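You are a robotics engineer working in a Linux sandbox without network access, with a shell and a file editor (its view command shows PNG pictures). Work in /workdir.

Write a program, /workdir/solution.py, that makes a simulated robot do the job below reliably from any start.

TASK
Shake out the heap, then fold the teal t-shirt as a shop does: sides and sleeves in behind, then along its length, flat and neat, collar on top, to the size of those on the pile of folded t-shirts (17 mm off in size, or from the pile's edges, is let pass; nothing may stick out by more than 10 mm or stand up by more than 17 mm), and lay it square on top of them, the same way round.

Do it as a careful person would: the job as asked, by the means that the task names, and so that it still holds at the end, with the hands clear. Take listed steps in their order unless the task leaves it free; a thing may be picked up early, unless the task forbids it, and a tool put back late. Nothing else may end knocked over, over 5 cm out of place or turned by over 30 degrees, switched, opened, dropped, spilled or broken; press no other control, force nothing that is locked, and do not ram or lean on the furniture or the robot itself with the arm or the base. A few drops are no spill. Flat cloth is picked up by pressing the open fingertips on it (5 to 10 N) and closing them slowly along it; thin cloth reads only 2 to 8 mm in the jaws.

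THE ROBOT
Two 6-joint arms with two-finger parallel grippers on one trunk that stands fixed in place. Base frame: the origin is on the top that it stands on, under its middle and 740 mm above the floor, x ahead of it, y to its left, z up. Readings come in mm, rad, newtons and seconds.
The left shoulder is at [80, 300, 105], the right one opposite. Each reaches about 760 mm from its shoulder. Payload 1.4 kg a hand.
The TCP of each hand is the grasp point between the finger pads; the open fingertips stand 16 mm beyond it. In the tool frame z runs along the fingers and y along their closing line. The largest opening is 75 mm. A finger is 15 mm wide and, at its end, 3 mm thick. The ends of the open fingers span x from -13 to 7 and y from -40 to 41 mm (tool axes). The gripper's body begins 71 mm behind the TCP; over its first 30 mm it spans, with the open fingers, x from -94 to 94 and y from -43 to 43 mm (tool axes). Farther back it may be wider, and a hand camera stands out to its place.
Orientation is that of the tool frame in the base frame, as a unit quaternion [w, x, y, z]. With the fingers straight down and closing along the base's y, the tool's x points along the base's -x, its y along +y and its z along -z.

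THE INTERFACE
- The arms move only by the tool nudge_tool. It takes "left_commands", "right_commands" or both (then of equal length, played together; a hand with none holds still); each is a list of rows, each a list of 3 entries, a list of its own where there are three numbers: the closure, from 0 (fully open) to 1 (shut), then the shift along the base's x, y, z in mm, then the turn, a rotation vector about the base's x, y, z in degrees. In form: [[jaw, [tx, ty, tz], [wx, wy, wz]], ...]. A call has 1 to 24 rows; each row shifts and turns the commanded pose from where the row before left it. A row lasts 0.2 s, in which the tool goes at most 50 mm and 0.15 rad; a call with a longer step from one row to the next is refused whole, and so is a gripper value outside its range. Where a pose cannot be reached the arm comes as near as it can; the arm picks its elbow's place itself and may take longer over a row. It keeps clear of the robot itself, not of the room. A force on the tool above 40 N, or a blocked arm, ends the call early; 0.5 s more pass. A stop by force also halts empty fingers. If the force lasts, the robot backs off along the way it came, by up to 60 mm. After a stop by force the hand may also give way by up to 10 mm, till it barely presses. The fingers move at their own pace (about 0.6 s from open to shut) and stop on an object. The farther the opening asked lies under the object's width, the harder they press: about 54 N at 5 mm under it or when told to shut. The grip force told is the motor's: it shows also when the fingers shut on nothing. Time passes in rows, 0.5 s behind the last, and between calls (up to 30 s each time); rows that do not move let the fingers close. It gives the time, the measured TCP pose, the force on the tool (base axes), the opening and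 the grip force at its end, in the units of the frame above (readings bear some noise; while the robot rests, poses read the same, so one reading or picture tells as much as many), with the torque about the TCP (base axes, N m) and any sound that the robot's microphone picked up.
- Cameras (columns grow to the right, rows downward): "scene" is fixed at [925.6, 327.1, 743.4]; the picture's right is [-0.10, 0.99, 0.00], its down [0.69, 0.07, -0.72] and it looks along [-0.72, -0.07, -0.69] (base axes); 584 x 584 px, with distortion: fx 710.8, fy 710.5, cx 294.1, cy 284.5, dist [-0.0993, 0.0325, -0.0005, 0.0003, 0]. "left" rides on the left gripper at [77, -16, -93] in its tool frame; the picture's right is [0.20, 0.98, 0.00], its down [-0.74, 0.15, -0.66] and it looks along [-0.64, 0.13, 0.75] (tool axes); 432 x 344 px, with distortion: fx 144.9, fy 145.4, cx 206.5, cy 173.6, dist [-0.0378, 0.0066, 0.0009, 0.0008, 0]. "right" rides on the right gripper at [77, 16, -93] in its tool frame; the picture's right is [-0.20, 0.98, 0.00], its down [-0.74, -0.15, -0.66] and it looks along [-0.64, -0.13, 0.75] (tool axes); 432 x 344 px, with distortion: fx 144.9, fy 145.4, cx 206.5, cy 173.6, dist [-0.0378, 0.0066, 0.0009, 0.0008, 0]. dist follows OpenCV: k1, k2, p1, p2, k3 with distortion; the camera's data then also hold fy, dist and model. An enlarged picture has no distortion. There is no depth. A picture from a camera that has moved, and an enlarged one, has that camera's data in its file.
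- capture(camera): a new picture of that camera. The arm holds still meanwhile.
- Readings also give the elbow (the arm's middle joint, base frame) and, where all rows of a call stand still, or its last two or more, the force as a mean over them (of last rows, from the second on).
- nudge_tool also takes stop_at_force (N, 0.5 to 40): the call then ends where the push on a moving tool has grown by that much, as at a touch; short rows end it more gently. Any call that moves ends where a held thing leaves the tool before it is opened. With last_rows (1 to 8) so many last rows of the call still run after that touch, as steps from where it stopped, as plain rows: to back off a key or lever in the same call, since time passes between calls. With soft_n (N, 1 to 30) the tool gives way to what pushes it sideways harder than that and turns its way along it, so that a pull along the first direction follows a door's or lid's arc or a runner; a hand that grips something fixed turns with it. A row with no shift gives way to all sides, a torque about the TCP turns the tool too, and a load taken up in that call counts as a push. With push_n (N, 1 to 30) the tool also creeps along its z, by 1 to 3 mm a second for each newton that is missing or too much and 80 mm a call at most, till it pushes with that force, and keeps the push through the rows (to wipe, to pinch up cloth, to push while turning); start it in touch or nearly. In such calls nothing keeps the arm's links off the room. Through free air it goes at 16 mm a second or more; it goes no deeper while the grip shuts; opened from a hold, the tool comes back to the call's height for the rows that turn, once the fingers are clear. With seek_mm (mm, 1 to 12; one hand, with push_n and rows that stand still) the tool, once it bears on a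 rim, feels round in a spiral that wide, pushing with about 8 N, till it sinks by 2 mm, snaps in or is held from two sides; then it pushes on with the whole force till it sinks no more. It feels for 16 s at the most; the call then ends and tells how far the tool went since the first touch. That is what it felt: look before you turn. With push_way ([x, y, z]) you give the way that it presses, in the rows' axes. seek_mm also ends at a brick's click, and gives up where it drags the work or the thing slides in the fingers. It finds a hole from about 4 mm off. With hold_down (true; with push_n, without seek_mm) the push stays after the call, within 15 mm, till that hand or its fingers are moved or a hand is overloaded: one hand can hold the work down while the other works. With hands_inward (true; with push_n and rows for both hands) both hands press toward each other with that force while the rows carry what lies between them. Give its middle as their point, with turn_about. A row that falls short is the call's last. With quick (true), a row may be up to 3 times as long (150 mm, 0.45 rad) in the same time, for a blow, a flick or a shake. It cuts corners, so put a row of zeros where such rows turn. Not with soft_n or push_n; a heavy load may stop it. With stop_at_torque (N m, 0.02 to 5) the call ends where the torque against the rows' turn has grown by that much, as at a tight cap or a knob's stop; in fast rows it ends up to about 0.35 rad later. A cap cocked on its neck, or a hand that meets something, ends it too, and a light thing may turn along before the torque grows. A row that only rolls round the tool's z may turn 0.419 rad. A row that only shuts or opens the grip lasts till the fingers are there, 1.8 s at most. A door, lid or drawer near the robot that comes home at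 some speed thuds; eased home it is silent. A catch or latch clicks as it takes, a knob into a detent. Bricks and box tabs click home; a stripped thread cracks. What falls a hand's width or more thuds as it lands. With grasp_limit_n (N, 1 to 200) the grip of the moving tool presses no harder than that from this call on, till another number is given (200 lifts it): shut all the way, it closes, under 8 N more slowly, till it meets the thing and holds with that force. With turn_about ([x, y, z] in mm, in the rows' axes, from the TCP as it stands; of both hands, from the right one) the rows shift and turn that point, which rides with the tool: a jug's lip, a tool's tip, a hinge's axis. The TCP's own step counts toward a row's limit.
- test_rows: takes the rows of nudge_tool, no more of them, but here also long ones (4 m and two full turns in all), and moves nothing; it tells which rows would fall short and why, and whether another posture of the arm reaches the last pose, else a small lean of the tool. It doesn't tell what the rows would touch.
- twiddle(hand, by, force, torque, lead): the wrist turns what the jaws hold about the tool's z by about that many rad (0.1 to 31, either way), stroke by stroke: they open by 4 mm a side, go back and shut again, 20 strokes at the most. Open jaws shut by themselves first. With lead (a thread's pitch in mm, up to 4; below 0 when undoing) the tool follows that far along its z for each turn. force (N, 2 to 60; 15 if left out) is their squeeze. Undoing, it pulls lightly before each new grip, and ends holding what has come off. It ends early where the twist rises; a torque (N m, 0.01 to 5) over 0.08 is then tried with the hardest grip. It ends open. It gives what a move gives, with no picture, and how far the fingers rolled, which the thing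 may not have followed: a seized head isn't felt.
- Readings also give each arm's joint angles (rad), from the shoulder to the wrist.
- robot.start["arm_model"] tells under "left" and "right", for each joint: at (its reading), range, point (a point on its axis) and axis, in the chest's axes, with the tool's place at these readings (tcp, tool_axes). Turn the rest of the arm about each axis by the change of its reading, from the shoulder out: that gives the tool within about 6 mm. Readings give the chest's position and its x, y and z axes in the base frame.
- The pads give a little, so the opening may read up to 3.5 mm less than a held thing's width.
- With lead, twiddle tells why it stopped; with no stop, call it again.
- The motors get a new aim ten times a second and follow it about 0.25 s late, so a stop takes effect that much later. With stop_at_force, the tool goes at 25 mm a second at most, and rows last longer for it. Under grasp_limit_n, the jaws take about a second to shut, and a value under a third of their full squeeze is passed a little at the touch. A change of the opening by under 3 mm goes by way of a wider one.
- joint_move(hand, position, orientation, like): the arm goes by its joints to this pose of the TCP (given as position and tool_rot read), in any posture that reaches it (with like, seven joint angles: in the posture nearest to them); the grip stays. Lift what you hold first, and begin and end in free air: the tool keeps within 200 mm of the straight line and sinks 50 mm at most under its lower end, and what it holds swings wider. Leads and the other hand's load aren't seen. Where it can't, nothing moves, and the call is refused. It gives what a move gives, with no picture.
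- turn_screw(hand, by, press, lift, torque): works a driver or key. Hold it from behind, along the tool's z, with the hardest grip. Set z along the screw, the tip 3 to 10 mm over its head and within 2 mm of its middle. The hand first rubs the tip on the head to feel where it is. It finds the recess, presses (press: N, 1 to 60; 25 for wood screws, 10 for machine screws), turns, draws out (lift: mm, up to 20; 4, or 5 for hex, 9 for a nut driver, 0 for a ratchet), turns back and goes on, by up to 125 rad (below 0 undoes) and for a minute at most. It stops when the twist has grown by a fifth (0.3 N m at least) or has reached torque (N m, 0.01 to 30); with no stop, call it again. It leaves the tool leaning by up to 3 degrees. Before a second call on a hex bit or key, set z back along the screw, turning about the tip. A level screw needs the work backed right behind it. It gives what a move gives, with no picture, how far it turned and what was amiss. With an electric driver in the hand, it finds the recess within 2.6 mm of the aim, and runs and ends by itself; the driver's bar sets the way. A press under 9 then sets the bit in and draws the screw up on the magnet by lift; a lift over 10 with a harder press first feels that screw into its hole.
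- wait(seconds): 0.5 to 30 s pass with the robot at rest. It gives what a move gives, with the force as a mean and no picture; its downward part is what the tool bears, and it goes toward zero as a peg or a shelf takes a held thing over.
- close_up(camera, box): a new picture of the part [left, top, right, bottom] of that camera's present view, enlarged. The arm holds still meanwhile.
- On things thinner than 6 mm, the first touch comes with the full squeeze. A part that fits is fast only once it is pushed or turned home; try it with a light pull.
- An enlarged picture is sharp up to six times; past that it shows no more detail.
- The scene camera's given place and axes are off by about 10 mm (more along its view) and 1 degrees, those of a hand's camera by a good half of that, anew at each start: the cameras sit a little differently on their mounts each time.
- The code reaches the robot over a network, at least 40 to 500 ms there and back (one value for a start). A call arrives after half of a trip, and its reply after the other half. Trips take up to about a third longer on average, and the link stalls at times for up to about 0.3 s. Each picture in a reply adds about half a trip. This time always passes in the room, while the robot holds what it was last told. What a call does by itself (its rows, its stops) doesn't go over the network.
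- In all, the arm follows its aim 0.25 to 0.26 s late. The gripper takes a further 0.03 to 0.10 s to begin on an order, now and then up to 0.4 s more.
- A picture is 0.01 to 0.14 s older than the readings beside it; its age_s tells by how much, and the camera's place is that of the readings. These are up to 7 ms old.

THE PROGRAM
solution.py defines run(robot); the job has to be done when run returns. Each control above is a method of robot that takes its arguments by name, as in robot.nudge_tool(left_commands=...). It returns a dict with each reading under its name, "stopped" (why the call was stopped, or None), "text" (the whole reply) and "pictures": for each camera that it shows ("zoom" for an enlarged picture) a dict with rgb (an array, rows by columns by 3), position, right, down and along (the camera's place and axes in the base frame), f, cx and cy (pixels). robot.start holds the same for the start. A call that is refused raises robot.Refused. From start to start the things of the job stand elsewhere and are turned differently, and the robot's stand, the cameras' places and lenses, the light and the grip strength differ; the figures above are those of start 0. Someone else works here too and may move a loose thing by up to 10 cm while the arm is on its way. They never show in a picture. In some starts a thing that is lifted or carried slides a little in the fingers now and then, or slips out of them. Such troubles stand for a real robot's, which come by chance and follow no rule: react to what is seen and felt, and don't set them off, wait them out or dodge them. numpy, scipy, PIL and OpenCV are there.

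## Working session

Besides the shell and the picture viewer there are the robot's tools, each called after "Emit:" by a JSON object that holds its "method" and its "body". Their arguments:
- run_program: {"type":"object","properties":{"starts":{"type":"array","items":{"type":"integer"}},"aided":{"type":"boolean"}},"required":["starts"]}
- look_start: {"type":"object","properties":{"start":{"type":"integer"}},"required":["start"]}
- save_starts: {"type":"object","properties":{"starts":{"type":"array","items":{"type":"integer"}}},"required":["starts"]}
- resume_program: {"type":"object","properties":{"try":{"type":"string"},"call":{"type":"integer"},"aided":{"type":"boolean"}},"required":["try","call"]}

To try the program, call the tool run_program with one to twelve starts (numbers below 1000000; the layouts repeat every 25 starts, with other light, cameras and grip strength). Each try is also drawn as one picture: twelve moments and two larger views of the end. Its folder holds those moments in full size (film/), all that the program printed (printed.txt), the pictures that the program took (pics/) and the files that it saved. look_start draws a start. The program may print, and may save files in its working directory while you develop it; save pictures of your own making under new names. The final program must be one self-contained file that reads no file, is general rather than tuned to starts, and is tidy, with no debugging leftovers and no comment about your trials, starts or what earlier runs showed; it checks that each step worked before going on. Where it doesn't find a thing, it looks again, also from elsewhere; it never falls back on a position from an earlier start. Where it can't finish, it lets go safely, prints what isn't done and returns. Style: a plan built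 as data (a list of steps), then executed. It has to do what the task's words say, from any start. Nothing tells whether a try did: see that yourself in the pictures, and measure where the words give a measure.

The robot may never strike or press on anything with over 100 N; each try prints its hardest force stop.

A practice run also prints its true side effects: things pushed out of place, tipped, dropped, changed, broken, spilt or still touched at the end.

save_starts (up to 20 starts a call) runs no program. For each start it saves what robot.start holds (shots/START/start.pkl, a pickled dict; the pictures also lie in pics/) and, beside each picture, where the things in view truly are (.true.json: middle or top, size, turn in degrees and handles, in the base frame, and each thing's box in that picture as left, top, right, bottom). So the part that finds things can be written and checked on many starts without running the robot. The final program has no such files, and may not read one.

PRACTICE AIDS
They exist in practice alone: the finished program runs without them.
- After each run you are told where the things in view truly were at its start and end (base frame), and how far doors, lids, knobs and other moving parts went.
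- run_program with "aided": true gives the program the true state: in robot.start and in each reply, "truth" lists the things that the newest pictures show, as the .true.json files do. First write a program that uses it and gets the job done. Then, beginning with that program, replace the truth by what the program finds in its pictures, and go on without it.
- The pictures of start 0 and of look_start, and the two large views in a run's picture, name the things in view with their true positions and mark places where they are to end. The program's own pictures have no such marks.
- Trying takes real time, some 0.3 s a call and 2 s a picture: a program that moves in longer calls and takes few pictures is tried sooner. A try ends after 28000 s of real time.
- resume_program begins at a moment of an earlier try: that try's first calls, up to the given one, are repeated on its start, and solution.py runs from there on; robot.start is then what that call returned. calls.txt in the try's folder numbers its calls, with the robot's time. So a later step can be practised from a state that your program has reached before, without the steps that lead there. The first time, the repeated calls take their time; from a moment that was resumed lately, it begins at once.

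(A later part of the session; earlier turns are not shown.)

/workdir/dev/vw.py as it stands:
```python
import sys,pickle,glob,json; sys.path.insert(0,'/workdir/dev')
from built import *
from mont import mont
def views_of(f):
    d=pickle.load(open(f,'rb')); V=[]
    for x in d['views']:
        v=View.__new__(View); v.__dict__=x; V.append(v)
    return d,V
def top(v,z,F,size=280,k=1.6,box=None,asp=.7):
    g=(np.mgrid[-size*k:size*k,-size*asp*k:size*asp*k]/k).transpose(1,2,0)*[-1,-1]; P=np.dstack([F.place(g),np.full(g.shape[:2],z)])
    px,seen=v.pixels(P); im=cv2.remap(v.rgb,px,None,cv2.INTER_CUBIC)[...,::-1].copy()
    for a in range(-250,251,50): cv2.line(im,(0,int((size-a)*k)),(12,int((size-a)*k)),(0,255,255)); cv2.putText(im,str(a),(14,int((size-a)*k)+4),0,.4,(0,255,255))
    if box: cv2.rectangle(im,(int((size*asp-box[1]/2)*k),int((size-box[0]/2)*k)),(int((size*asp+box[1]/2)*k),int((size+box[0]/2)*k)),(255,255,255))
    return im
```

```bash
cd /workdir/dev; cat src/a_model.py src/b_arms.py
```

```text
import collections
import itertools
import math

import cv2
import numpy as np
from scipy.ndimage import map_coordinates
from scipy.spatial.transform import Rotation

HANDS = ('left', 'right')
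UP = np.array([0.0, 0.0, 1.0])


class Trouble(Exception):
    """A step went wrong. The hands let go, and the plan goes on from what the cameras show."""


def heading(angle):
    """Level unit vector at an angle in degrees."""
    return np.array([math.cos(math.radians(angle)), math.sin(math.radians(angle)), 0.0])


def bearing(v):
    return math.degrees(math.atan2(v[1], v[0]))


def wrap(angle, turn=360):
    return (angle + turn / 2) % turn - turn / 2


def level(point, z=0.0):
    return np.array([point[0], point[1], z], float)


def turned(axis, angle):
    return Rotation.from_rotvec(axis * angle, degrees=True).as_matrix()


class Frame:
    """A place and a direction on the table. Called with (ahead, left, up), it gives a point of the base frame."""

    def __init__(self, origin, angle):
        self.origin, self.angle = level(origin), angle
        self.ahead, self.left = heading(angle), heading(angle + 90)

    def __call__(self, ahead, left=0.0, up=0.0):
        return self.origin + self.ahead * ahead + self.left * left + UP * up

    def place(self, points):
        return self.origin[:2] + np.asarray(points) @ np.array([self.ahead[:2], self.left[:2]])

    def local(self, points):
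        return (np.asarray(points)[..., :2] - self.origin[:2]) @ np.array([self.ahead[:2], self.left[:2]]).T


# ------------------------------------------------------------------ the arms' geometry (mm, rad)

BASE = {'left': np.array([60.0, 300.0, 105.0]), 'right': np.array([60.0, -300.0, 105.0])}
MIRROR = {'left': -1, 'right': 1}
UPPER_ARM, ELBOW_OFFSET, FOREARM, WRIST = 264.0, 60.0, 245.0, 74.0
TCP = np.array([44.5, 0.0, 166.0])      # from the wrist's hub, in tool axes
TIP = np.array([-1.0, 0.0, 16.0])       # middle between the fingertips, from the TCP
LOW = np.array([-2.58, -0.75, 0.45, -1.536, -1.535, -2.059])
HIGH = np.array([2.58, 2.059, 3.054, 1.536, 1.535, 2.059])
MARGIN = np.array([0.12, 0.12, 0.12, 0.12, 0.33, 0.12])     # kept from the limits; two wrist axes line up at the fifth's
HAND_BALLS = np.array(                  # x, y, z from the TCP and radius: body, camera and open fingers
    [[-45, 0, -150, 36], [-45, 0, -110, 36], [-72, 0, -84, 30], [-15, 0, -80, 28], [-25, 0, -42, 22], [0, 0, -5, 20],
     [15, 6, -112, 14], [48, 11, -108, 14], [80, 16, -103, 22]]
    + [[x, side * y, z, radius] for side in (-1, 1)
       for x, y, z, radius in ([-68, 52, -76, 28], [-15, 54, -76, 28], [-25, 48, -42, 22], [-6, 40, -8, 15])], float)
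RADII = np.r_[55, 52, 52, 58, 78, 30, 30, 30, 30, 40, 50, 42, 44, HAND_BALLS[:, 3]]
ABOVE_FINGERS = np.r_[[True] * 13, HAND_BALLS[:, 2] < -60]
BASE_RADIUS, POST_RADIUS = 62, 35       # of an arm's base and of the post at the origin
FOOT = np.array([42.0, 102.0, 45.0])    # how far the plate under an arm's base counts as reaching
ROOM = 30                               # kept between the robot's parts


def attitude(yaw, tilt=0.0):
    """Tool axes for pinching up a ridge that runs along yaw, with the fingers tilted toward it."""
    return Rotation.from_euler('ZY', [yaw, -tilt], degrees=True).as_matrix() @ np.diag([-1.0, 1.0, -1.0])


def ridge_of(axes):
    return bearing(np.cross(axes[:, 1], UP))


def chain(hand, q):
    """TCP, tool axes and the centres of the balls that cover the arm, for joints of any leading shape."""
    a, b, c, d, e, f = np.moveaxis(np.asarray(q, float)[..., None], -2, 0)
    out = np.concatenate([np.cos(a), np.sin(a), 0 * a], -1)
    side = np.concatenate([-np.sin(a), np.cos(a), 0 * a], -1)

    def way(angle):
        return out * np.sin(angle) + UP * np.cos(angle)

    def between(start, end, shares):
        return start[..., None, :] + (end - start)[..., None, :] * shares[:, None]

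    shoulder = BASE[hand] + 20 * out
    elbow = shoulder + UPPER_ARM * way(b)
    bend = elbow + ELBOW_OFFSET * way(b + c - math.pi / 2)
    wrist = bend + FOREARM * way(b + c)
    x, z = way(b + c + d + math.pi / 2), way(b + c + d)
    hub = wrist + WRIST * z
    motors = np.stack([wrist + 12 * z, hub, hub - 62 * x], -2)
    y, z = side * np.cos(e) + z * np.sin(e), z * np.cos(e) - side * np.sin(e)
    x, y = x * np.cos(f) + y * np.sin(f), y * np.cos(f) - x * np.sin(f)
    axes = np.stack([x, y, z], -1)
    tcp = hub + axes @ TCP
    balls = [between(shoulder, elbow, np.arange(2, 6) / 5), between(bend, wrist, np.r_[0.08, 0.4:1:5j]), motors,
             tcp[..., None, :] + (HAND_BALLS[:, :3] * [1, MIRROR[hand], 1]) @ np.swapaxes(axes, -1, -2)]
    return tcp, axes, np.concatenate(balls, -2)


def fingertips(hand, q):
    tcp, axes, _ = chain(hand, q)
    return tcp + axes @ TIP


def gaps(first, second):
    """For each ball of one arm, the room to the other arm."""
    distance = np.linalg.norm(first[..., :, None, :] - second[..., None, :, :], axis=-1)
    return (distance - RADII[:, None] - RADII).min(-1)


def outside_box(beyond):
    """How far points lie outside a box, from how far they lie beyond its faces along each of its axes."""
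    return np.linalg.norm(np.maximum(beyond, 0), axis=-1) + np.minimum(beyond.max(-1), 0)


def own_gaps(hand, balls):
    """For each ball of the hand, the room to its own upper arm, base and foot, and to the post."""
    hand_balls = balls[..., 10:, :]
    upper_arm = (np.linalg.norm(hand_balls[..., None, :] - balls[..., None, :4, :], axis=-1) - RADII[:4]).min(-1)
    from_base = hand_balls - BASE[hand]
    base = np.hypot(np.linalg.norm(from_base[..., :2], axis=-1), np.maximum(0, from_base[..., 2])) - BASE_RADIUS
    foot = outside_box(np.abs(hand_balls - level(BASE[hand])) - FOOT)
    post = np.linalg.norm(hand_balls[..., :2], axis=-1) - POST_RADIUS
    return np.minimum.reduce([upper_arm, base, foot, post]) - RADII[10:]


def firmness(yaw, lean, tilt, swing):
    """Weights on turns about a ridge along yaw, about the closing line and about the vertical."""
    return np.array([lean * heading(yaw), tilt * heading(yaw + 90), swing * UP])


class Planner:
    """Finds postures ({hand: joints}) that keep the arms clear of each other, of the table and of the pile."""

    def __init__(self):
        self.pile = None

    def settle(self, joints, goals, inertia):
        """Joints that best meet the goals, from the given ones on, and the cost that is left.

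        A goal is (fingertip point, tool axes, firmness). Hands without a goal stay and are kept clear of."""
        moved = [hand for hand in HANDS if hand in goals]
        before = np.concatenate([joints[hand] for hand in moved])
        parked = {hand: chain(hand, joints[hand])[2] for hand in joints if hand not in goals}
        low, high = np.tile(LOW + MARGIN, len(moved)), np.tile(HIGH - MARGIN, len(moved))

        def misfit(x):
            parts, balls = [inertia * (x - before), 400 * (x - np.clip(x, low, high))], dict(parked)
            for i, hand in enumerate(moved):
                point, wanted, weights = goals[hand]
                tcp, axes, balls[hand] = chain(hand, x[:, 6 * i:6 * i + 6])
                turn = Rotation.from_matrix(axes @ wanted.T).as_rotvec()
                body, radii = balls[hand][:, ABOVE_FINGERS], RADII[ABOVE_FINGERS]
                parts += [2 * (tcp + axes @ TIP - point), turn @ weights.T,
                          x[:, 6 * i + 4, None] * np.interp(point[2], (220, 360), (0, 25)),   # high up, a straight wrist
                          np.maximum(0, ROOM - own_gaps(hand, balls[hand])),
                          0.5 * np.maximum(0, min(point[2], 45) + 15 + radii - body[..., 2])]
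                if self.pile:
                    parts.append(np.maximum(0, 22 + radii - self.pile.distance(body)))
            if len(balls) == 2:
                parts.append(np.maximum(0, ROOM - gaps(balls['left'], balls['right'])))
            return np.concatenate(parts, 1)

        x, unit = before.copy(), np.eye(len(before))
        for _ in range(40):
            errors = misfit(np.vstack([x, x + 1e-5 * unit]))
            slope = (errors[1:] - errors[0]).T / 1e-5
            steps = [-np.linalg.solve(slope.T @ slope + damping * unit, slope.T @ errors[0])
                     for damping in (1, 30, 1e3, 3e4, 1e6)]
            trials = x + np.array([step * 0.4 / max(np.abs(step).max(), 0.4) for step in steps] + [0 * x])
            costs = (misfit(trials) ** 2).sum(1)
            x = trials[costs.argmin()]
            if costs[-1] - costs.min() < 0.002 + 0.001 * costs.min():
                break
        return dict(joints, **{hand: x[6 * i:6 * i + 6] for i, hand in enumerate(moved)}), costs.min()

    def stance(self, joints, grips):
        """Joints with level fingertips over each grip (point, ridge yaw, tilt), and their cost."""
        joints, goals = dict(joints), {}
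        for hand, (point, yaw, tilt) in grips.items():
            toward = point - BASE[hand]
            far = np.clip((np.hypot(*toward[:2]) - 200) / 450, 0, 1)
            roll = math.radians(np.clip(wrap(bearing(toward) - yaw), -105, 105))
            joints[hand] = np.array([math.radians(bearing(toward)), 1.2 * far, 2.2 - 1.5 * far, 0.9 - 0.4 * far, 0, roll])
            goals[hand] = (point, attitude(yaw, tilt), firmness(yaw, 200, 8, 30))
        joints = self.settle(joints, {hand: (point + 30 * UP, *rest) for hand, (point, *rest) in goals.items()}, 0.1)[0]
        joints, cost = self.settle(joints, goals, 0.1)
        return self.shifted(joints, {hand: goals[hand][0] for hand in goals}), cost

    def shifted(self, joints, points):
        """The same attitudes with the fingertips at other points, the closing lines level."""
        goals = {}
        for hand, point in points.items():
            axes = chain(hand, joints[hand])[1]
            yaw = ridge_of(axes)
            tilt = math.degrees(math.atan2(axes[:, 2] @ heading(yaw), -axes[2, 2]))
            goals[hand] = (point, attitude(yaw, tilt), firmness(yaw, 200, 30, 60))
        return self.settle(joints, goals, 1)[0]

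    def route(self, joints, ways, step, leans=None, turn=0.0):
        """Joints that take the fingertips through the ways' points, in steps of that length, and their mean cost.

        Two hands turn with the line between them, one hand by `turn` degrees. At each point the fingers lean
        by `leans` degrees to the left of that line (from the right hand to the left one), if they can."""
        hands = list(ways)
        points = {hand: np.array([fingertips(hand, joints[hand]), *ways[hand]]) for hand in hands}
        start = {hand: chain(hand, joints[hand])[1] for hand in hands}
        legs = np.max([np.linalg.norm(np.diff(points[hand], axis=0), axis=1) for hand in hands], 0)
        marks = np.r_[0, np.cumsum(legs + 1e-6)]
        stops = np.linspace(0, marks[-1], math.ceil(marks[-1] / step) + 1)
        track = {hand: np.stack([np.interp(stops, marks, column) for column in points[hand].T], 1) for hand in hands}
        if len(hands) == 2:
            across = track['left'] - track['right']
            line = np.degrees(np.unwrap(np.arctan2(across[:, 1], across[:, 0])))
        else:
            line = ridge_of(start[hands[0]]) + turn * stops / stops[-1]
        lean = {}
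        for hand in hands:
            fingers = start[hand][:, 2]
            now = math.degrees(math.atan2(fingers @ heading(line[0] + 90), -fingers[2]))
            lean[hand] = np.interp(stops, marks, np.r_[now, leans or np.zeros(len(legs))]) - now
        stages, total = [], 0.0
        for i in range(1, len(stops)):
            goals = {hand: (track[hand][i],
                            turned(heading(line[i]), lean[hand][i]) @ turned(UP, line[i] - line[0]) @ start[hand],
                            firmness(line[i], 8, 20, 20)) for hand in hands}
            joints, cost = self.settle(joints, goals, 4)
            stages.append({hand: joints[hand] for hand in hands})
            total += cost
        return stages, total / len(stages)

    def best_stance(self, joints, grips, ways, leans=None):
        """Of the ways to stand over the grips (point, ridge yaw), the one that best suits what follows, and its cost."""
        options = {}
        for hand, (point, yaw) in grips.items():
            tried = [(self.stance({}, {hand: (point, yaw + flip, tilt)})[1], yaw + flip, tilt)
                     for flip in (0, 180) for tilt in (-15, 5, 30)]
            options[hand] = [(point, yaw, tilt) for cost, yaw, tilt in tried if cost < min(tried)[0] + 90]
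        found = []
        for choice in itertools.product(*options.values()):
            posture, cost = self.stance(joints, dict(zip(grips, choice)))
            if all(max(np.abs(posture[hand] - other[hand]).max() for hand in grips) > 0.15 for other, _ in found):
                found.append((posture, cost + self.route(posture, ways, 90, leans)[1]))
        return min(found, key=lambda option: option[1])
# ------------------------------------------------------------------ moving the arms

STIFFNESS = np.array([80, 80, 80, 10, 10, 10.0])                 # N m per rad
FRICTION = np.array([0.006, 0.015, 0.017, 0.021, 0.010, 0.016])  # rad by which a joint trails its command
SAG = np.array([0, -0.002, 0.005, 0, 0, 0])
SHUT, HALF_OPEN, WIDE_OPEN = 1.0, 0.5, 0.0
EMPTY = 0.7                                                      # mm that shut fingers read with no cloth in them


def lookout(hand, yaw):
    """High, folded posture in which the hand's camera looks down on the table."""
    return np.array([yaw, -0.24, 1.12, 1.44, -0.2 * MIRROR[hand], 1.95 * MIRROR[hand]])


def pressing(hand, q, force):
    """What the soft joints must be told beyond q for the fingertips to press straight down with that force."""
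    heights = fingertips(hand, np.vstack([q, q + 1e-5 * np.eye(6)]))[:, 2]
    return -force * (heights[1:] - heights[0]) / 1e-2 / STIFFNESS


class Arms:
    """Both arms, driven by their joints through the rows of nudge_tool."""

    def __init__(self, robot):
        self.robot, self.reply, self.planner = robot, robot.start, Planner()
        self.offset = {hand: np.zeros(6) for hand in HANDS}      # true joints less read joints
        self.joints = {hand: self.measured(hand) for hand in HANDS}
        self.command = dict(self.joints)
        self.trend = {hand: np.zeros(6) for hand in HANDS}       # the way in which each joint last moved
        self.jaw = dict.fromkeys(HANDS, WIDE_OPEN)

    def measured(self, hand):
        a, sign = self.reply[hand + '_joint angles'], MIRROR[hand]
        return np.array([sign * a[0], a[1], a[3], a[4], sign * (a[5] - math.pi / 2), sign * a[6]]) + self.offset[hand]

    def tip(self, hand):
        return fingertips(hand, self.joints[hand])

    def opening(self, hand):
        return self.reply[hand + '_opening']

    def holds(self, hand):
        return self.jaw[hand] == SHUT and self.opening(hand) > EMPTY

    def anchor(self):
        """Make the commanded poses known, since rows only tell changes."""
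        for hand in HANDS:
            q, sign = np.clip(self.command[hand], LOW + 0.03, HIGH - 0.03), MIRROR[hand]
            tcp, axes, _ = chain(hand, q)
            like = [sign * q[0], q[1], 0.0, q[2], q[3], sign * q[4] + math.pi / 2, sign * q[5]]
            try:
                self.reply = self.robot.joint_move(
                    hand=hand, position=tcp.tolist(), like=[float(angle) for angle in like],
                    orientation=np.roll(Rotation.from_matrix(axes).as_quat(), 1).tolist())
                self.command[hand] = q
            except self.robot.Refused:
                continue

    def play(self, stages, jaw=None, force=0.0, quick=False):
        """Go through the stages ({hand: joints}). Jaw and downward force are one value, or one for each stage."""
        hands, rows = list(stages[0]), []
        was = {hand: self.measured(hand) for hand in hands}
        last = {hand: self.command[hand] for hand in hands}
        for stage, closure, push in zip(stages, np.broadcast_to(jaw, len(stages)), np.broadcast_to(force, len(stages))):
            aim = {}
            for hand, q in stage.items():
                if q is not self.joints[hand]:
                    self.trend[hand] = np.clip(self.trend[hand] + (q - was[hand]) / 0.006, -1, 1)
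                self.joints[hand] = was[hand] = q
                self.jaw[hand] = self.jaw[hand] if closure is None else float(closure)
                aim[hand] = np.clip(q - self.offset[hand] + FRICTION * self.trend[hand] - SAG + pressing(hand, q, push),
                                    LOW + 0.01, HIGH - 0.01)
            rows += self.split(last, aim, 3 if quick else 1)
            last = aim
        for first in range(0, len(rows), 24):
            self.send(rows[first:first + 24], quick)

    def split(self, last, aim, pace):
        """Rows ({hand: (joints, row)}) from one command to the next, none too long."""
        for count in itertools.count(1):
            steps, longest = {}, 0.0
            for hand in aim:
                q = np.linspace(last[hand], aim[hand], count + 1)
                tcp, axes, _ = chain(hand, q)
                shifts = np.diff(tcp, axis=0)
                turns = Rotation.from_matrix(axes[1:] @ np.swapaxes(axes[:-1], 1, 2)).as_rotvec()
                longest = max(longest, np.linalg.norm(shifts, axis=1).max() / 49, np.linalg.norm(turns, axis=1).max() / 0.147,
                              np.abs(q[1] - q[0]).max() / 0.16)
                steps[hand] = [(at, [self.jaw[hand], shift.tolist(), np.degrees(turn).tolist()])
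                               for at, shift, turn in zip(q[1:], shifts, turns)]
            if longest <= pace:
                return [{hand: steps[hand][i] for hand in aim} for i in range(count)]

    def send(self, rows, quick):
        commands = {hand + '_commands': [row[hand][1] for row in rows] for hand in rows[0]}
        try:
            self.reply = self.robot.nudge_tool(**commands, quick=quick)
        except self.robot.Refused as refusal:
            self.joints = {hand: self.measured(hand) for hand in HANDS}
            raise Trouble(f'a move was refused: {refusal}') from None
        self.command.update({hand: rows[-1][hand][0] for hand in rows[0]})
        trace_move(self, rows)  #dev
        if self.reply['stopped'] or any(words in self.reply['text'] for words in ('out of reach', 'commanded pose is now')):
            for hand in rows[0]:
                self.joints[hand] = self.measured(hand)
                self.command[hand] = self.joints[hand] - self.offset[hand]
            raise Trouble(self.reply['stopped'] or 'an arm fell short')

    def grip(self, hands, jaw):
        self.play([{hand: self.joints[hand] for hand in hands}], jaw)

    def carry(self, ways, step=20, leans=None, turn=0.0, quick=False):
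        """Take the fingertips through the ways' points, `step` mm to a row."""
        self.play(self.planner.route(self.joints, ways, step, leans, turn)[0], quick=quick)

    def travel(self, goals, jaw=None):
        """Take empty hands to other postures: directly or folded up, at once or in turn, whichever is clear."""
        def folded(q):
            return np.array([q[0], -0.2, 1.25, 1.35, 0.0, q[5]])

        options, count = {}, 15
        for hand in HANDS:
            start, end = self.joints[hand], goals.get(hand)
            vias = [[], [folded(end)], [folded(start)], [folded(start), folded(end)]] if hand in goals else [[]]
            options[hand] = []
            for via in vias:
                corners = np.array([start, *via, goals.get(hand, start)])
                marks = np.r_[0, np.cumsum(np.abs(np.diff(corners, axis=0)).max(1) + 1e-6)]
                path = np.stack([np.interp(np.linspace(0, marks[-1], count), marks, column) for column in corners.T], 1)
                balls = chain(hand, path)[2]
                clear = (balls[..., 2] - RADII).min(1)
                risk = max(0, min(clear[0], clear[-1], 130) - 5 - clear.min()) + max(0, 20 - own_gaps(hand, balls).min())
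                options[hand].append((path, balls, marks[-1], 0.2 * risk))
        along, wait, done = np.arange(count), np.zeros(count, int), np.full(count, count - 1)
        timings = [(along, along), (np.r_[along, done], np.r_[wait, along]), (np.r_[wait, along], np.r_[along, done])]
        ranked = []
        for left, right, (i, j) in itertools.product(options['left'], options['right'], timings):
            room = gaps(left[1][i], right[1][j]).min(1)
            length = max(left[2], right[2]) if len(i) == count else left[2] + right[2]
            ranked.append((length + left[3] + right[3] + 0.2 * max(0, min(40, room[0], room[-1]) - room.min()),
                           {'left': left[0][i], 'right': right[0][j]}))
        paths = min(ranked, key=lambda option: option[0])[1]
        self.play([{hand: paths[hand][i] for hand in goals} for i in range(1, len(paths['left']))], jaw)

    def press(self, points, force):
        """From just above, set the fingertips on the points and press, without pushing sideways."""
        joints, stages = self.joints, []
        for height in (20, 12, 6, 1, -2):
            joints = self.planner.shifted(joints, {hand: point + UP * (height + 7 * abs(chain(hand, joints[hand])[1][2, 0]))
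                                                   for hand, point in points.items()})
            stages.append({hand: joints[hand] for hand in points})
        self.play(stages + stages[-1:] * 2, force=np.array([0, 0, 0, 0, 0.2, 0.6, 1]) * force)

    def shut(self, drifts, force, rows):
        """Close the pressing fingers slowly along the cloth, while each hand moves by its drift."""
        hands = list(drifts)
        stages = [{hand: self.joints[hand] for hand in hands}] * rows
        if np.any(list(drifts.values())):
            end = self.planner.shifted(self.joints, {hand: self.tip(hand) + drifts[hand] for hand in hands})
            stages = [{hand: self.joints[hand] + share * (end[hand] - self.joints[hand]) for hand in hands}
                      for share in np.linspace(0, 1, rows + 1)[1:]]
        self.play(stages, np.linspace(self.jaw[hands[0]], SHUT, rows + 1)[1:], force * np.linspace(1.05, 0.8, rows))
        self.play(stages[-1:], SHUT, force * 0.8)

    def release(self, hands, wipes=None, jaw=HALF_OPEN):
        """Open, stroke the pinched ridge flat by the wipes, if any, and rise."""
        self.grip(hands, jaw)
        start = {hand: (self.tip(hand), chain(hand, self.joints[hand])[1]) for hand in hands}
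        strokes = [(share, 0) for share in (0.25, 0.5, 0.75, 1)] if wipes else []
        joints, stages = self.joints, []
        for share, rise in strokes + [(1, 20), (1, 45), (1, 80)]:
            goals = {hand: (tip + UP * rise + (share * wipes[hand] if wipes else 0), axes, 8 * np.eye(3))
                     for hand, (tip, axes) in start.items()}
            joints = self.planner.settle(joints, goals, 2)[0]
            stages.append({hand: joints[hand] for hand in hands})
        self.play(stages)
```

```bash
cd /workdir/dev; cat src/c_eyes.py; cat hooks.py build.py; cat /tmp/c3.py /tmp/c1.py
```

```text
# ------------------------------------------------------------------ seeing

CELL = 2.0                              # mm to a cell of the table's map; its columns run along x, its rows along y
MAP_CORNER = np.array([-100.0, -700.0])
MAP = MAP_CORNER + CELL * np.stack(np.meshgrid(np.arange(480), np.arange(700)), -1)
FINGER_APEX = np.array([5.5, 0.0, 16.0])                 # the point of the shut fingers, as their camera sees it
SPREADS = np.r_[np.radians([0.8, 0.8, 0.8, 2, 2, 2]), [3.5] * 3, [0.01] * 3]   # of joint offsets and camera mounts


def to_cells(points):
    return (np.asarray(points)[..., :2] - MAP_CORNER) / CELL


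def filled(outline):
    cells = np.round(to_cells(outline) * 16).astype(np.int32)
    return cv2.fillPoly(np.zeros(MAP.shape[:2], np.uint8), [cells], 1, shift=4) > 0


def grown(mask, by):
    """The mask, grown by so many mm, or shrunk if that is below zero."""
    return depth_in(~mask) <= by if by > 0 else depth_in(mask) > -by


def depth_in(mask):
    """How many mm each cell lies inside the mask."""
    return cv2.distanceTransform(mask.astype(np.uint8), cv2.DIST_L2, 5).clip(0, 1e4) * CELL


def blurred(picture, width):
    return cv2.GaussianBlur(picture, (0, 0), width)


def agreed(shown, seen):
    """The cells that show something in every view that sees them."""
    return (shown | ~seen).all(0) & seen.any(0)


def outline_of(mask):
    """Outline of the mask's largest piece, in mm."""
    pieces = cv2.findContours(mask.astype(np.uint8), cv2.RETR_EXTERNAL, cv2.CHAIN_APPROX_NONE)[0]
    return MAP_CORNER + CELL * max(pieces, key=cv2.contourArea)[:, 0]


class View:
    """A picture of a hand's camera, with the joints as they read and the camera's place on the tool."""

    def __init__(self, hand, picture, joints, opening):
        self.hand, self.rgb, self.joints, self.opening = hand, picture['rgb'], joints, opening
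        self.lens = np.array([[picture['f'], 0, picture['cx']], [0, picture.get('fy', picture['f']), picture['cy']], [0, 0, 1]])
        self.distortion = np.array(picture.get('dist', np.zeros(5)), float)
        tcp, axes, _ = chain(hand, joints)
        self.mount = axes.T @ (np.array(picture['position']) - tcp)
        self.aim = axes.T @ np.array([picture['right'], picture['down'], picture['along']]).T
        self.position, self.axes = self.pose(np.zeros(12))
        self.balls = []                 # of the arms, where they may hide the table

    def pose(self, errors):
        """The camera's place and axes, given the joints' offsets and the errors of its mount."""
        tcp, axes, _ = chain(self.hand, self.joints + errors[:6])
        return tcp + axes @ (self.mount + errors[6:9]), axes @ self.aim @ Rotation.from_rotvec(errors[9:]).as_matrix()

    def rays(self, pixels):
        flat = cv2.undistortPoints(np.array(pixels, float).reshape(-1, 1, 2), self.lens, self.distortion)[:, 0]
        rays = np.c_[flat, np.ones(len(flat))]
        return rays / np.linalg.norm(rays, axis=1, keepdims=True)

    def hidden(self, x, y):
        """Whether the gripper hides these directions."""
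        return (y > -0.17) & (np.abs(x) < self.opening / 190 + np.minimum(0.66, 0.19 + 0.74 * y))

    def pixels(self, points):
        """Where points show in the picture, and whether they do."""
        local = (points - self.position) @ self.axes
        x, y = (np.clip(local[..., i] / np.maximum(local[..., 2], 1e-3), -2, 2) for i in (0, 1))
        k1, k2, p1, p2, _ = self.distortion
        square = x * x + y * y
        scale = 1 + k1 * square + k2 * square ** 2
        bent = np.stack([x * scale + 2 * p1 * x * y + p2 * (square + 2 * x * x),
                         y * scale + 2 * p2 * x * y + p1 * (square + 2 * y * y)], -1)
        pixels = bent * np.diag(self.lens)[:2] + self.lens[:2, 2]
        inside = (pixels > 1).all(-1) & (pixels < np.array(self.rgb.shape[1::-1]) - 2).all(-1)
        return pixels.astype(np.float32), inside & ~self.hidden(x, y)

    def from_above(self, height):
        """The logarithm of the picture, laid on the map at that height, and the cells that it shows."""
        pixels, seen = self.pixels(np.dstack([MAP, np.full(MAP.shape[:2], float(height))]))
        rays = np.dstack([MAP, np.full(MAP.shape[:2], float(height))])[seen] - self.position
        rays /= np.linalg.norm(rays, axis=1, keepdims=True)
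        clear = np.ones(len(rays), bool)
        for centre, radius in self.balls:
            toward = centre - self.position
            clear &= rays @ toward < math.sqrt(max(0, toward @ toward - radius ** 2))
        seen[seen] = clear
        rgb = cv2.remap(self.rgb.astype(np.float32), pixels, None, cv2.INTER_LINEAR)
        return np.log(blurred(rgb, 0.7) + 8), seen

    def grain(self, spots, height):
        """The fine pattern that shows at a grid of spots at that height, evened out in contrast."""
        pixels = self.pixels(np.dstack([spots, np.full(spots.shape[:2], height)]))[0]
        tone = np.log(cv2.remap(self.rgb, pixels, None, cv2.INTER_LINEAR).mean(2, dtype=np.float32) + 8)
        fine = blurred(tone, 1) - blurred(tone, 3)
        return fine / np.sqrt(blurred(fine ** 2, 4) + 1e-6)


def matching_rays(views):
    """Rays (view, other view, ray, other ray) to the features that two views share."""
    sift, features, found = cv2.SIFT_create(contrastThreshold=0.012), [], []
    for view in views:
        points, marks = sift.detectAndCompute(cv2.cvtColor(view.rgb, cv2.COLOR_RGB2GRAY), None)
        rays = view.rays([point.pt for point in points])
        free = ~view.hidden(rays[:, 0] / rays[:, 2], rays[:, 1] / rays[:, 2])
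        features.append((rays[free], marks[free]))
    for i, j in itertools.combinations(range(len(views)), 2):
        for best, second in cv2.BFMatcher().knnMatch(features[i][1], features[j][1], k=2):
            first, other = features[i][0][best.queryIdx], features[j][0][best.trainIdx]
            if best.distance < 0.8 * second.distance and np.linalg.norm(first - other) > 0.04:
                found.append((i, j, first, other))
    return [np.array(column) for column in zip(*found)]


def apex_ray(views):
    """Ray to the point of the shut fingers: the dark wedge that stays in place through all the views."""
    view = views[0]
    tcp, axes, _ = chain(view.hand, view.joints)
    column, row = np.round(view.pixels(tcp + axes @ FINGER_APEX)[0]).astype(int)
    brightest = np.max([each.rgb.mean(2) for each in views], 0).astype(np.float32)
    down, across = np.mgrid[-8:17, -12:13]
    wedge = np.clip(np.maximum(np.abs(across) - 1.8 - 0.33 * down, -down) + 0.5, 0, 1).astype(np.float32)
    scores = cv2.matchTemplate(brightest[row - 22:row + 31, column - 26:column + 27], wedge, cv2.TM_CCOEFF_NORMED)
    peak = cv2.minMaxLoc(cv2.resize(scores, None, fx=5, fy=5, interpolation=cv2.INTER_CUBIC))[3]
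    return view.rays([(np.array(peak) - 2) / 5 + [column - 14, row - 14]])[0]


def calibrated(views):
    """For each hand, the errors of its joints and its camera's mount with which the views agree best."""
    first, second, rays, other_rays = matching_rays(views)
    shut = {hand: [view for view in views if view.hand == hand and view.opening < 5] for hand in HANDS}
    apex = {hand: apex_ray(shut[hand]) for hand in HANDS}

    def misfit(x):
        errors = dict(zip(HANDS, x[:24].reshape(2, 12) * SPREADS))
        places, axes = (np.array(part) for part in zip(*(view.pose(errors[view.hand]) for view in views)))
        axes = axes @ Rotation.from_rotvec(x[24:].reshape(-1, 3) * 0.003).as_matrix()
        base = places[second] - places[first]
        base /= np.linalg.norm(base, axis=1, keepdims=True) + 1
        a, b = np.einsum('nij,nj->ni', axes[first], rays), np.einsum('nij,nj->ni', axes[second], other_rays)
        across, other_across = np.cross(base, a), np.cross(base, b)
        parts = [(across * b).sum(1) / np.sqrt((across ** 2 + other_across ** 2).sum(1) + 1e-3)]
        for hand in HANDS:
            view, error = shut[hand][0], errors[hand]
            ray = view.aim @ Rotation.from_rotvec(error[9:]).apply(apex[hand])
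            parts.append(np.cross(ray, FINGER_APEX - view.mount - error[6:9]))
        return np.concatenate(parts)

    x = np.zeros(24 + 3 * len(views))
    unit = np.eye(len(x))
    for tolerance in np.repeat([0.05, 0.02, 0.008, 0.004, 0.002], 3):
        errors = misfit(x)
        slope = np.stack([(misfit(x + 1e-3 * step) - errors) / 1e-3 for step in unit], 1)
        weights = (tolerance / (tolerance ** 2 + errors ** 2)) ** 2
        weights[-6:] = 1
        x -= np.linalg.solve(slope.T @ (slope * weights[:, None]) + unit, slope.T @ (weights * errors) + x)
    trace('calibration', len(rays), (np.abs(errors) < 0.003).sum(), np.round(x[:24], 1), np.abs(x[24:]).max().round(1))  #dev
    return dict(zip(HANDS, x[:24].reshape(2, 12) * SPREADS))


def wood_of(views):
    """Logarithm of the table top's colour: the commonest warm one within reach."""
    samples = []
    for view in views:
        tone, seen = view.from_above(0)
        tone = tone[seen & (np.linalg.norm(MAP - [400, 0], axis=-1) < 300)]
        samples.append(tone[tone[:, 0] > tone[:, 1] + 0.12])
    return np.median(np.concatenate(samples), 0)


class Eyes:
    """The cameras on the hands."""

    def __init__(self, arms):
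        self.arms, self.robot = arms, arms.robot
        self.errors = {hand: np.zeros(12) for hand in HANDS}
        self.wood = {}

    def view(self, hand, picture):
        arms = self.arms
        view = View(hand, picture, arms.measured(hand) - arms.offset[hand], arms.opening(hand))
        view.position, view.axes = view.pose(self.errors[hand])
        for arm in HANDS:
            balls = list(zip(chain(arm, arms.measured(arm))[2], RADII))
            view.balls += [(BASE[arm] - 40 * UP, 70)] + (balls[:10] if arm == hand else balls)
        return view

    def look(self, hand):
        return self.view(hand, self.robot.capture(camera=hand)['pictures'][hand])

    def look_closely(self, view, points):
        """An enlarged picture of the part of a view that holds the points."""
        pixels, size = view.pixels(points)[0], np.array(view.rgb.shape[1::-1])
        low = np.clip(pixels.min(0), 0, size - 40)
        high = np.clip(pixels.max(0), low + 39, size)
        reply = self.robot.close_up(camera=view.hand, box=[int(edge) for edge in (*low, *high)])
        return self.view(view.hand, reply['pictures']['zoom'])

    def colours(self, views, height):
        """For each view and cell at that height, how much redder, yellower and lighter than the wood; NaN if unseen."""
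        maps = []
        for view in views:
            tone, seen = view.from_above(height)
            red, green, blue = np.moveaxis(np.where(seen[..., None], tone - self.wood[view.hand], np.nan), -1, 0)
            maps.append([red - green, green - blue, green])
        return np.moveaxis(np.array(maps), 1, 0)

    def calibrate(self):
        """Look around from several postures and work out how the joints and the cameras are off. Gives the views."""
        arms = self.arms
        views = [self.look(hand) for hand in HANDS]
        arms.anchor()
        for yaws in ((-0.65, -0.25), (-0.2, 0.2), (0.25, 0.65)):
            arms.travel({hand: lookout(hand, yaw) for hand, yaw in zip(HANDS, yaws)}, SHUT)
            views += [self.look(hand) for hand in HANDS]
        working = {hand: (np.array([330.0, -130.0 * MIRROR[hand], 150.0]), 25 * MIRROR[hand], 10) for hand in HANDS}
        arms.travel(arms.planner.stance(arms.joints, working)[0])
        views += [self.look(hand) for hand in HANDS]
        self.errors = calibrated(views)
        for view in views:
            view.position, view.axes = view.pose(self.errors[view.hand])
        for hand in HANDS:
            arms.offset[hand] = self.errors[hand][:6]
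            arms.joints[hand] = arms.joints[hand] + arms.offset[hand]
            self.wood[hand] = wood_of([view for view in views if view.hand == hand])
        return views[2:8]
import time as _time, pickle as _pickle, os as _os, inspect as _inspect
np.set_printoptions(linewidth=220, suppress=True)
_T=[_time.time()]; _LOG=[]; _N=[0]
def trace(*a):
    with open('log.txt','a') as f: print(*a,file=f)
def _f(v): return ','.join(str(int(round(x))) for x in v)
def trace_move(arms,rows):
    r=arms.reply; who=[f.function for f in _inspect.stack(0)[3:5]]; now=_time.time()
    extra=[l for l in r['text'].split('\n') if l and not any(l.startswith(x) for x in('left_','right_','time_s','chest','left joints','right joints','hardest','stops so','stopped'))]
    msg=f"  {who[1]}.{who[0]} t={r['time_s']} r{now-_T[0]:.0f}"; _T[0]=now
    for h in rows[0]:
        p=fingertips(h,arms.measured(h)); msg+=f" | {h[0]} {_f(p)} e {_f(p-fingertips(h,rows[-1][h][0]+arms.offset[h]) if np.abs(rows[-1][h][0]+arms.offset[h]-arms.joints[h]).max()>.3 else p-arms.tip(h))} F {_f(r[h+'_force'])} op {r[h+'_opening']}"
    if len(rows[0])==2: msg+=f" gap {gaps(*[chain(h,arms.measured(h))[2] for h in HANDS]).min():.0f}"
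    trace(msg,r['stopped'] or '',extra or '')
def describe(Q,hands=HANDS):
    out=[]
    for h in hands:
        R=chain(h,Q[h])[1]; y=ridge_of(R); out.append(f"{h[0]} yaw {y:.0f} tilt {math.degrees(math.atan2(R[:,2]@heading(y),-R[2,2])):.0f} lean {math.degrees(math.asin(R[2,1])):.0f}")
    return out
def keep(name,**things):
    _N[0]+=1; _pickle.dump(things,open(f'k{_N[0]:03d}_{name}.pkl','wb'))
def truth_of(robot,camera='scene'):
    r=robot.capture(camera=camera); return next((t for t in r.get('truth') or [] if 'teal' in t['name']),None)
def scene_zoom(robot,points):
    import sys; sys.path.insert(0,'/workdir/dev'); from geo import project
    d=_pickle.load(open('/workdir/shots/%d/start.pkl'%int(_os.getcwd().split('start')[-1]),'rb'))['pictures']['scene']; uv=project(d,np.array(points,float)); H,W=d['rgb'].shape[:2]; lo=np.clip(uv.min(0),0,[W-60,H-60]); hi=np.clip(uv.max(0),lo+50,[W,H])
    r=robot.close_up(camera='scene',box=[int(v) for v in(*lo,*hi)]); t=next((t for t in r.get('truth') or [] if 'teal' in t['name']),None)
    if t: trace('    ',str([t['own_corners'],t['neck'],t['corners']]).replace('.0','').replace(' ',''),t['lies_open'],t['top_z'])
def record(bench,views,height):
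    c=bench.cloth; t=truth_of(bench.arms.robot,views[0].hand) if AIDED[0] else None
    for v in views: v.__class__=View
    keep('cloth',views=[v.__dict__ for v in views],wood=bench.eyes.wood,height=height,truth=t,outline=c.outline,print=c.print,time=bench.arms.reply['time_s'])
    im=np.zeros(MAP.shape[:2]+(3,),np.float32); n=np.zeros(MAP.shape[:2])
    for v in views:
        tone,seen=v.from_above(height); w=seen/(np.linalg.norm(MAP-v.position[:2],axis=-1)**2+200**2)**4*1e20; im+=np.exp(tone-bench.eyes.wood[v.hand]+np.log([150,112,86]))*w[...,None]; n+=w
    im=np.clip(im/(n[...,None]+1e-9)-8,0,255).astype(np.uint8); _TOP[:]=[im]
    for p in (t['own_corners']+[t['neck']] if t else []): cv2.circle(im,tuple(to_cells(p).astype(int).tolist()),2,(255,0,0),-1)
    save_top()
    trace(f'SEEN k{_N[0]:03d} area {c.area:.0f} mid {_f(c.middle)} print {None if c.print is None else _f(c.print)}',t and (str([t['own_corners'],t['neck']]).replace('.0','').replace(' ',''),t['lies_open'],t['top_z']) or '')
def save_top(): cv2.imwrite(f'top{_N[0]:03d}.png',np.ascontiguousarray(_TOP[0].transpose(1,0,2)[70:420,170:620,::-1]))
def mark(points,colour=(255,0,255),line=False):
    if not _TOP: return
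    P=to_cells(np.array([np.asarray(p)[:2] for p in points])).round().astype(np.int32)
    if line: cv2.polylines(_TOP[0],[P],True,colour,1)
    else:
        for p in P: cv2.circle(_TOP[0],tuple(p.tolist()),4,colour,1)
    save_top()
_TOP=[]; AIDED=[True]
def glance(b):
    r=b.arms.robot.capture(camera='scene'); t=next((t for t in r.get('truth') or [] if 'teal' in t['name']),None)
    keep('glance',pic=r['pictures']['scene'],tips={h:b.arms.tip(h) for h in HANDS},truth=t)
    if r['pictures']['scene'] is not None: cv2.imwrite(f'gl{_N[0]:03d}.jpg',r['pictures']['scene']['rgb'][...,::-1])
    if t: trace(f'     gl{_N[0]:03d}',str([t['own_corners'],t['neck']]).replace('.0','').replace(' ',''),t['lies_open'],t['top_z'])
    b.glanced=t; b.scene=r['pictures']['scene']
_T0=_time.time(); _START=int(_os.getcwd().split('start')[-1]) if 'start' in _os.getcwd() else 0; V={}; CAP=[45,58]
def out_of_time(taken,index):
    m=(_time.time()-_T0)/60; return m>CAP[1] or (index<3 and m>CAP[0]-8*(2-index))
def final_look(job):
    scene_zoom(job.arms.robot,[job.pile.frame(i,j,z) for i in(-140,140) for j in(-130,130) for z in(0,90)])
    r=job.arms.robot.capture(camera='scene'); keep('truth',truth=r.get('truth'))
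# build.py [final] [extra files]: concatenates src/*.py into solution.py
import sys,glob
final='final' in sys.argv; extra=[a for a in sys.argv[1:] if a!='final']
parts=[open(f).read() for f in sorted(glob.glob('/workdir/dev/src/*.py'))]
if final: text='\n\n'.join(''.join(l for l in p.splitlines(True) if not l.rstrip().endswith('#dev')) for p in parts)
else: text='\n\n'.join([parts[0],open('/workdir/dev/hooks.py').read()]+parts[1:]+[open(f).read() for f in extra])
open('/workdir/solution.py','w').write(text); open('/workdir/dev/built.py','w').write(text)
import sys,re,glob; sys.path.insert(0,'/workdir/dev')
from vw import *
ims=[];lab=[]; run=sys.argv[1]
for s in sys.argv[2].split(','):
    d=f'/workdir/data/{run}/{s}'; L=open(d+'/log.txt').read(); i=L.index('FAULTS'); ks=[re.findall(r'SEEN k(\d+)',L[:i])[-1]]+re.findall(r'SEEN k(\d+)',L[i:])
    p=L[i:]; m=re.search(r'press t=\S+ r\d+ \| \w (\S+) e',p); pt=np.array([float(x) for x in m.group(1).split(',')]); op=re.search(r'shut t=\S+ r\d+ \| \w \S+ e \S+ F \S+ op ([\d.]+)',p).group(1); yaw=re.search(r'yaw (-?\d+)',p).group(1)
    for j,k in enumerate(ks):
        c,V_=views_of(f'{d}/k{k}_cloth.pkl'); F=Frame(c['outline'].mean(0),180); S=140 if j==0 else 280; K=154/S; im=top(V_[1],c['height'],F,S,K,None,1.0)
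        for q in([pt+k*heading(int(yaw)+90) for k in(-19,19)] if j==0 else c['truth']['own_corners']):
            a,b=F.local(np.array(q)); cv2.circle(im,(int((S-b)*K),int((S-a)*K)),3,(0,0,255),-1)
        ims.append(im); lab.append(f'{s} {k} '+(op if j==0 else ''))
cv2.imwrite('/workdir/dev/m1.png',mont(ims,6,None,lab))
import re,glob,sys,pickle,numpy as np
sys.path.insert(0,'/workdir/dev')
import cv2,itertools
for run in ('050','052','053','054'):
  for d in sorted(glob.glob(f'/workdir/data/{run}/*'),key=lambda x:int(x.split('/')[-1])):
    L=open(d+'/log.txt').read(); parts=L.split('OP ')
    out=[]
    for p in parts[1:]:
        if not p.startswith('string'): out.append({'shak':'K','lay ':'H'}.get(p[:4],'f')); continue
        ops=re.findall(r'(?:shut|carry)\S* t=\S+ r\d+ \| \w \S+ e \S+ F \S+ op ([\d.]+)',p)
        k=re.findall(r'SEEN k(\d+)',p)
        ln=0
        if k:
            try:
                c=pickle.load(open(f'{d}/k{k[-1]}_cloth.pkl','rb')); h=cv2.convexHull(c['outline'].astype(np.float32))[:,0]; ln=np.linalg.norm(h[:,None]-h,axis=-1).max()
            except Exception as e: pass
        out.append(f"S({ops[1] if len(ops)>1 else '?'}/{ops[-1] if ops else '?'}:{ln:.0f}{'!' if 'TROUBLE' in p else ''})")
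    print(run,d.split('/')[-1],' '.join(out))
```

```bash
cd /workdir/dev; python /tmp/c3.py 055 0,2,4,5,13,15,16,19,22; for s in 0 2 4 5 13 15 16 19 22; do echo "== $s"; grep -E "^OP|RESULT|FAULTS|TROUBLE" /workdir/data/055/$s/log.txt | awk '/FAULTS/{f=1} f||/RESULT/' | cut -c1-170; done
```

```text
== 0
RESULT back,right,front,left 6,14,0,2 size 6,15 bulges 12,6,7 hump 8.0 pile 217 176 31.5
FAULTS ['it is off in size', "it is off the pile's edges", 'a part sticks out']
OP string the heap out min 29
OP shake it out by two corners min 38
OP string the heap out min 45
== 2
RESULT back,right,front,left 8,-12,1,8 size 10,-4 bulges 4,11,9 hump 6.0 pile 209 172 31.5
FAULTS ['a part sticks out']
OP string the heap out min 31
OP shake it out by two corners min 42
== 4
RESULT back,right,front,left 6,2,1,20 size 7,22 bulges 16,18,7 hump 8.0 pile 215 175 31.5
FAULTS ['it is off in size', "it is off the pile's edges", 'a part sticks out']
OP string the heap out min 46
OP shake it out by two corners min 52
== 5
RESULT back,right,front,left 0,-1,-3,13 size -3,12 bulges 6,15,3 hump 8.0 pile 217 176 31.5
FAULTS ["it is off the pile's edges", 'a part sticks out']
OP string the heap out min 43
OP shake it out by two corners min 49
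== 13
RESULT back,right,front,left 1,-14,0,-5 size 0,-19 bulges 7,6,5 hump 6.0 pile 213 175 31.5
FAULTS ['it is off in size', "it is off the pile's edges"]
OP string the heap out min 45
OP shake it out by two corners min 52
== 15
RESULT back,right,front,left 6,19,-5,-6 size 1,13 bulges 17,4,5 hump 8.0 pile 218 176 31.5
FAULTS ["it is off the pile's edges", 'a part sticks out']
OP string the heap out min 29
OP shake it out by two corners min 38
OP string the heap out min 44
OP shake it out by two corners min 50
== 16
RESULT back,right,front,left 3,-16,-3,-2 size 0,-19 bulges 4,8,2 hump 10.0 pile 218 175 31.5
FAULTS ['it is off in size', "it is off the pile's edges"]
OP string the heap out min 28
OP shake it out by two corners min 37
OP string the heap out min 44
OP shake it out by two corners min 49
== 19
RESULT back,right,front,left -7,6,-3,-5 size -10,1 bulges 23,6,4 hump 12.0 pile 217 177 31.5
FAULTS ['a part sticks out']
OP string the heap out min 31
OP shake it out by two corners min 41
OP string the heap out min 46
OP shake it out by two corners min 52
== 22
RESULT back,right,front,left 10,-4,4,12 size 14,8 bulges 11,7,15 hump 8.0 pile 218 176 31.5
FAULTS ['it is off in size', "it is off the pile's edges", 'a part sticks out']
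OP string the heap out min 30
OP shake it out by two corners min 41
```

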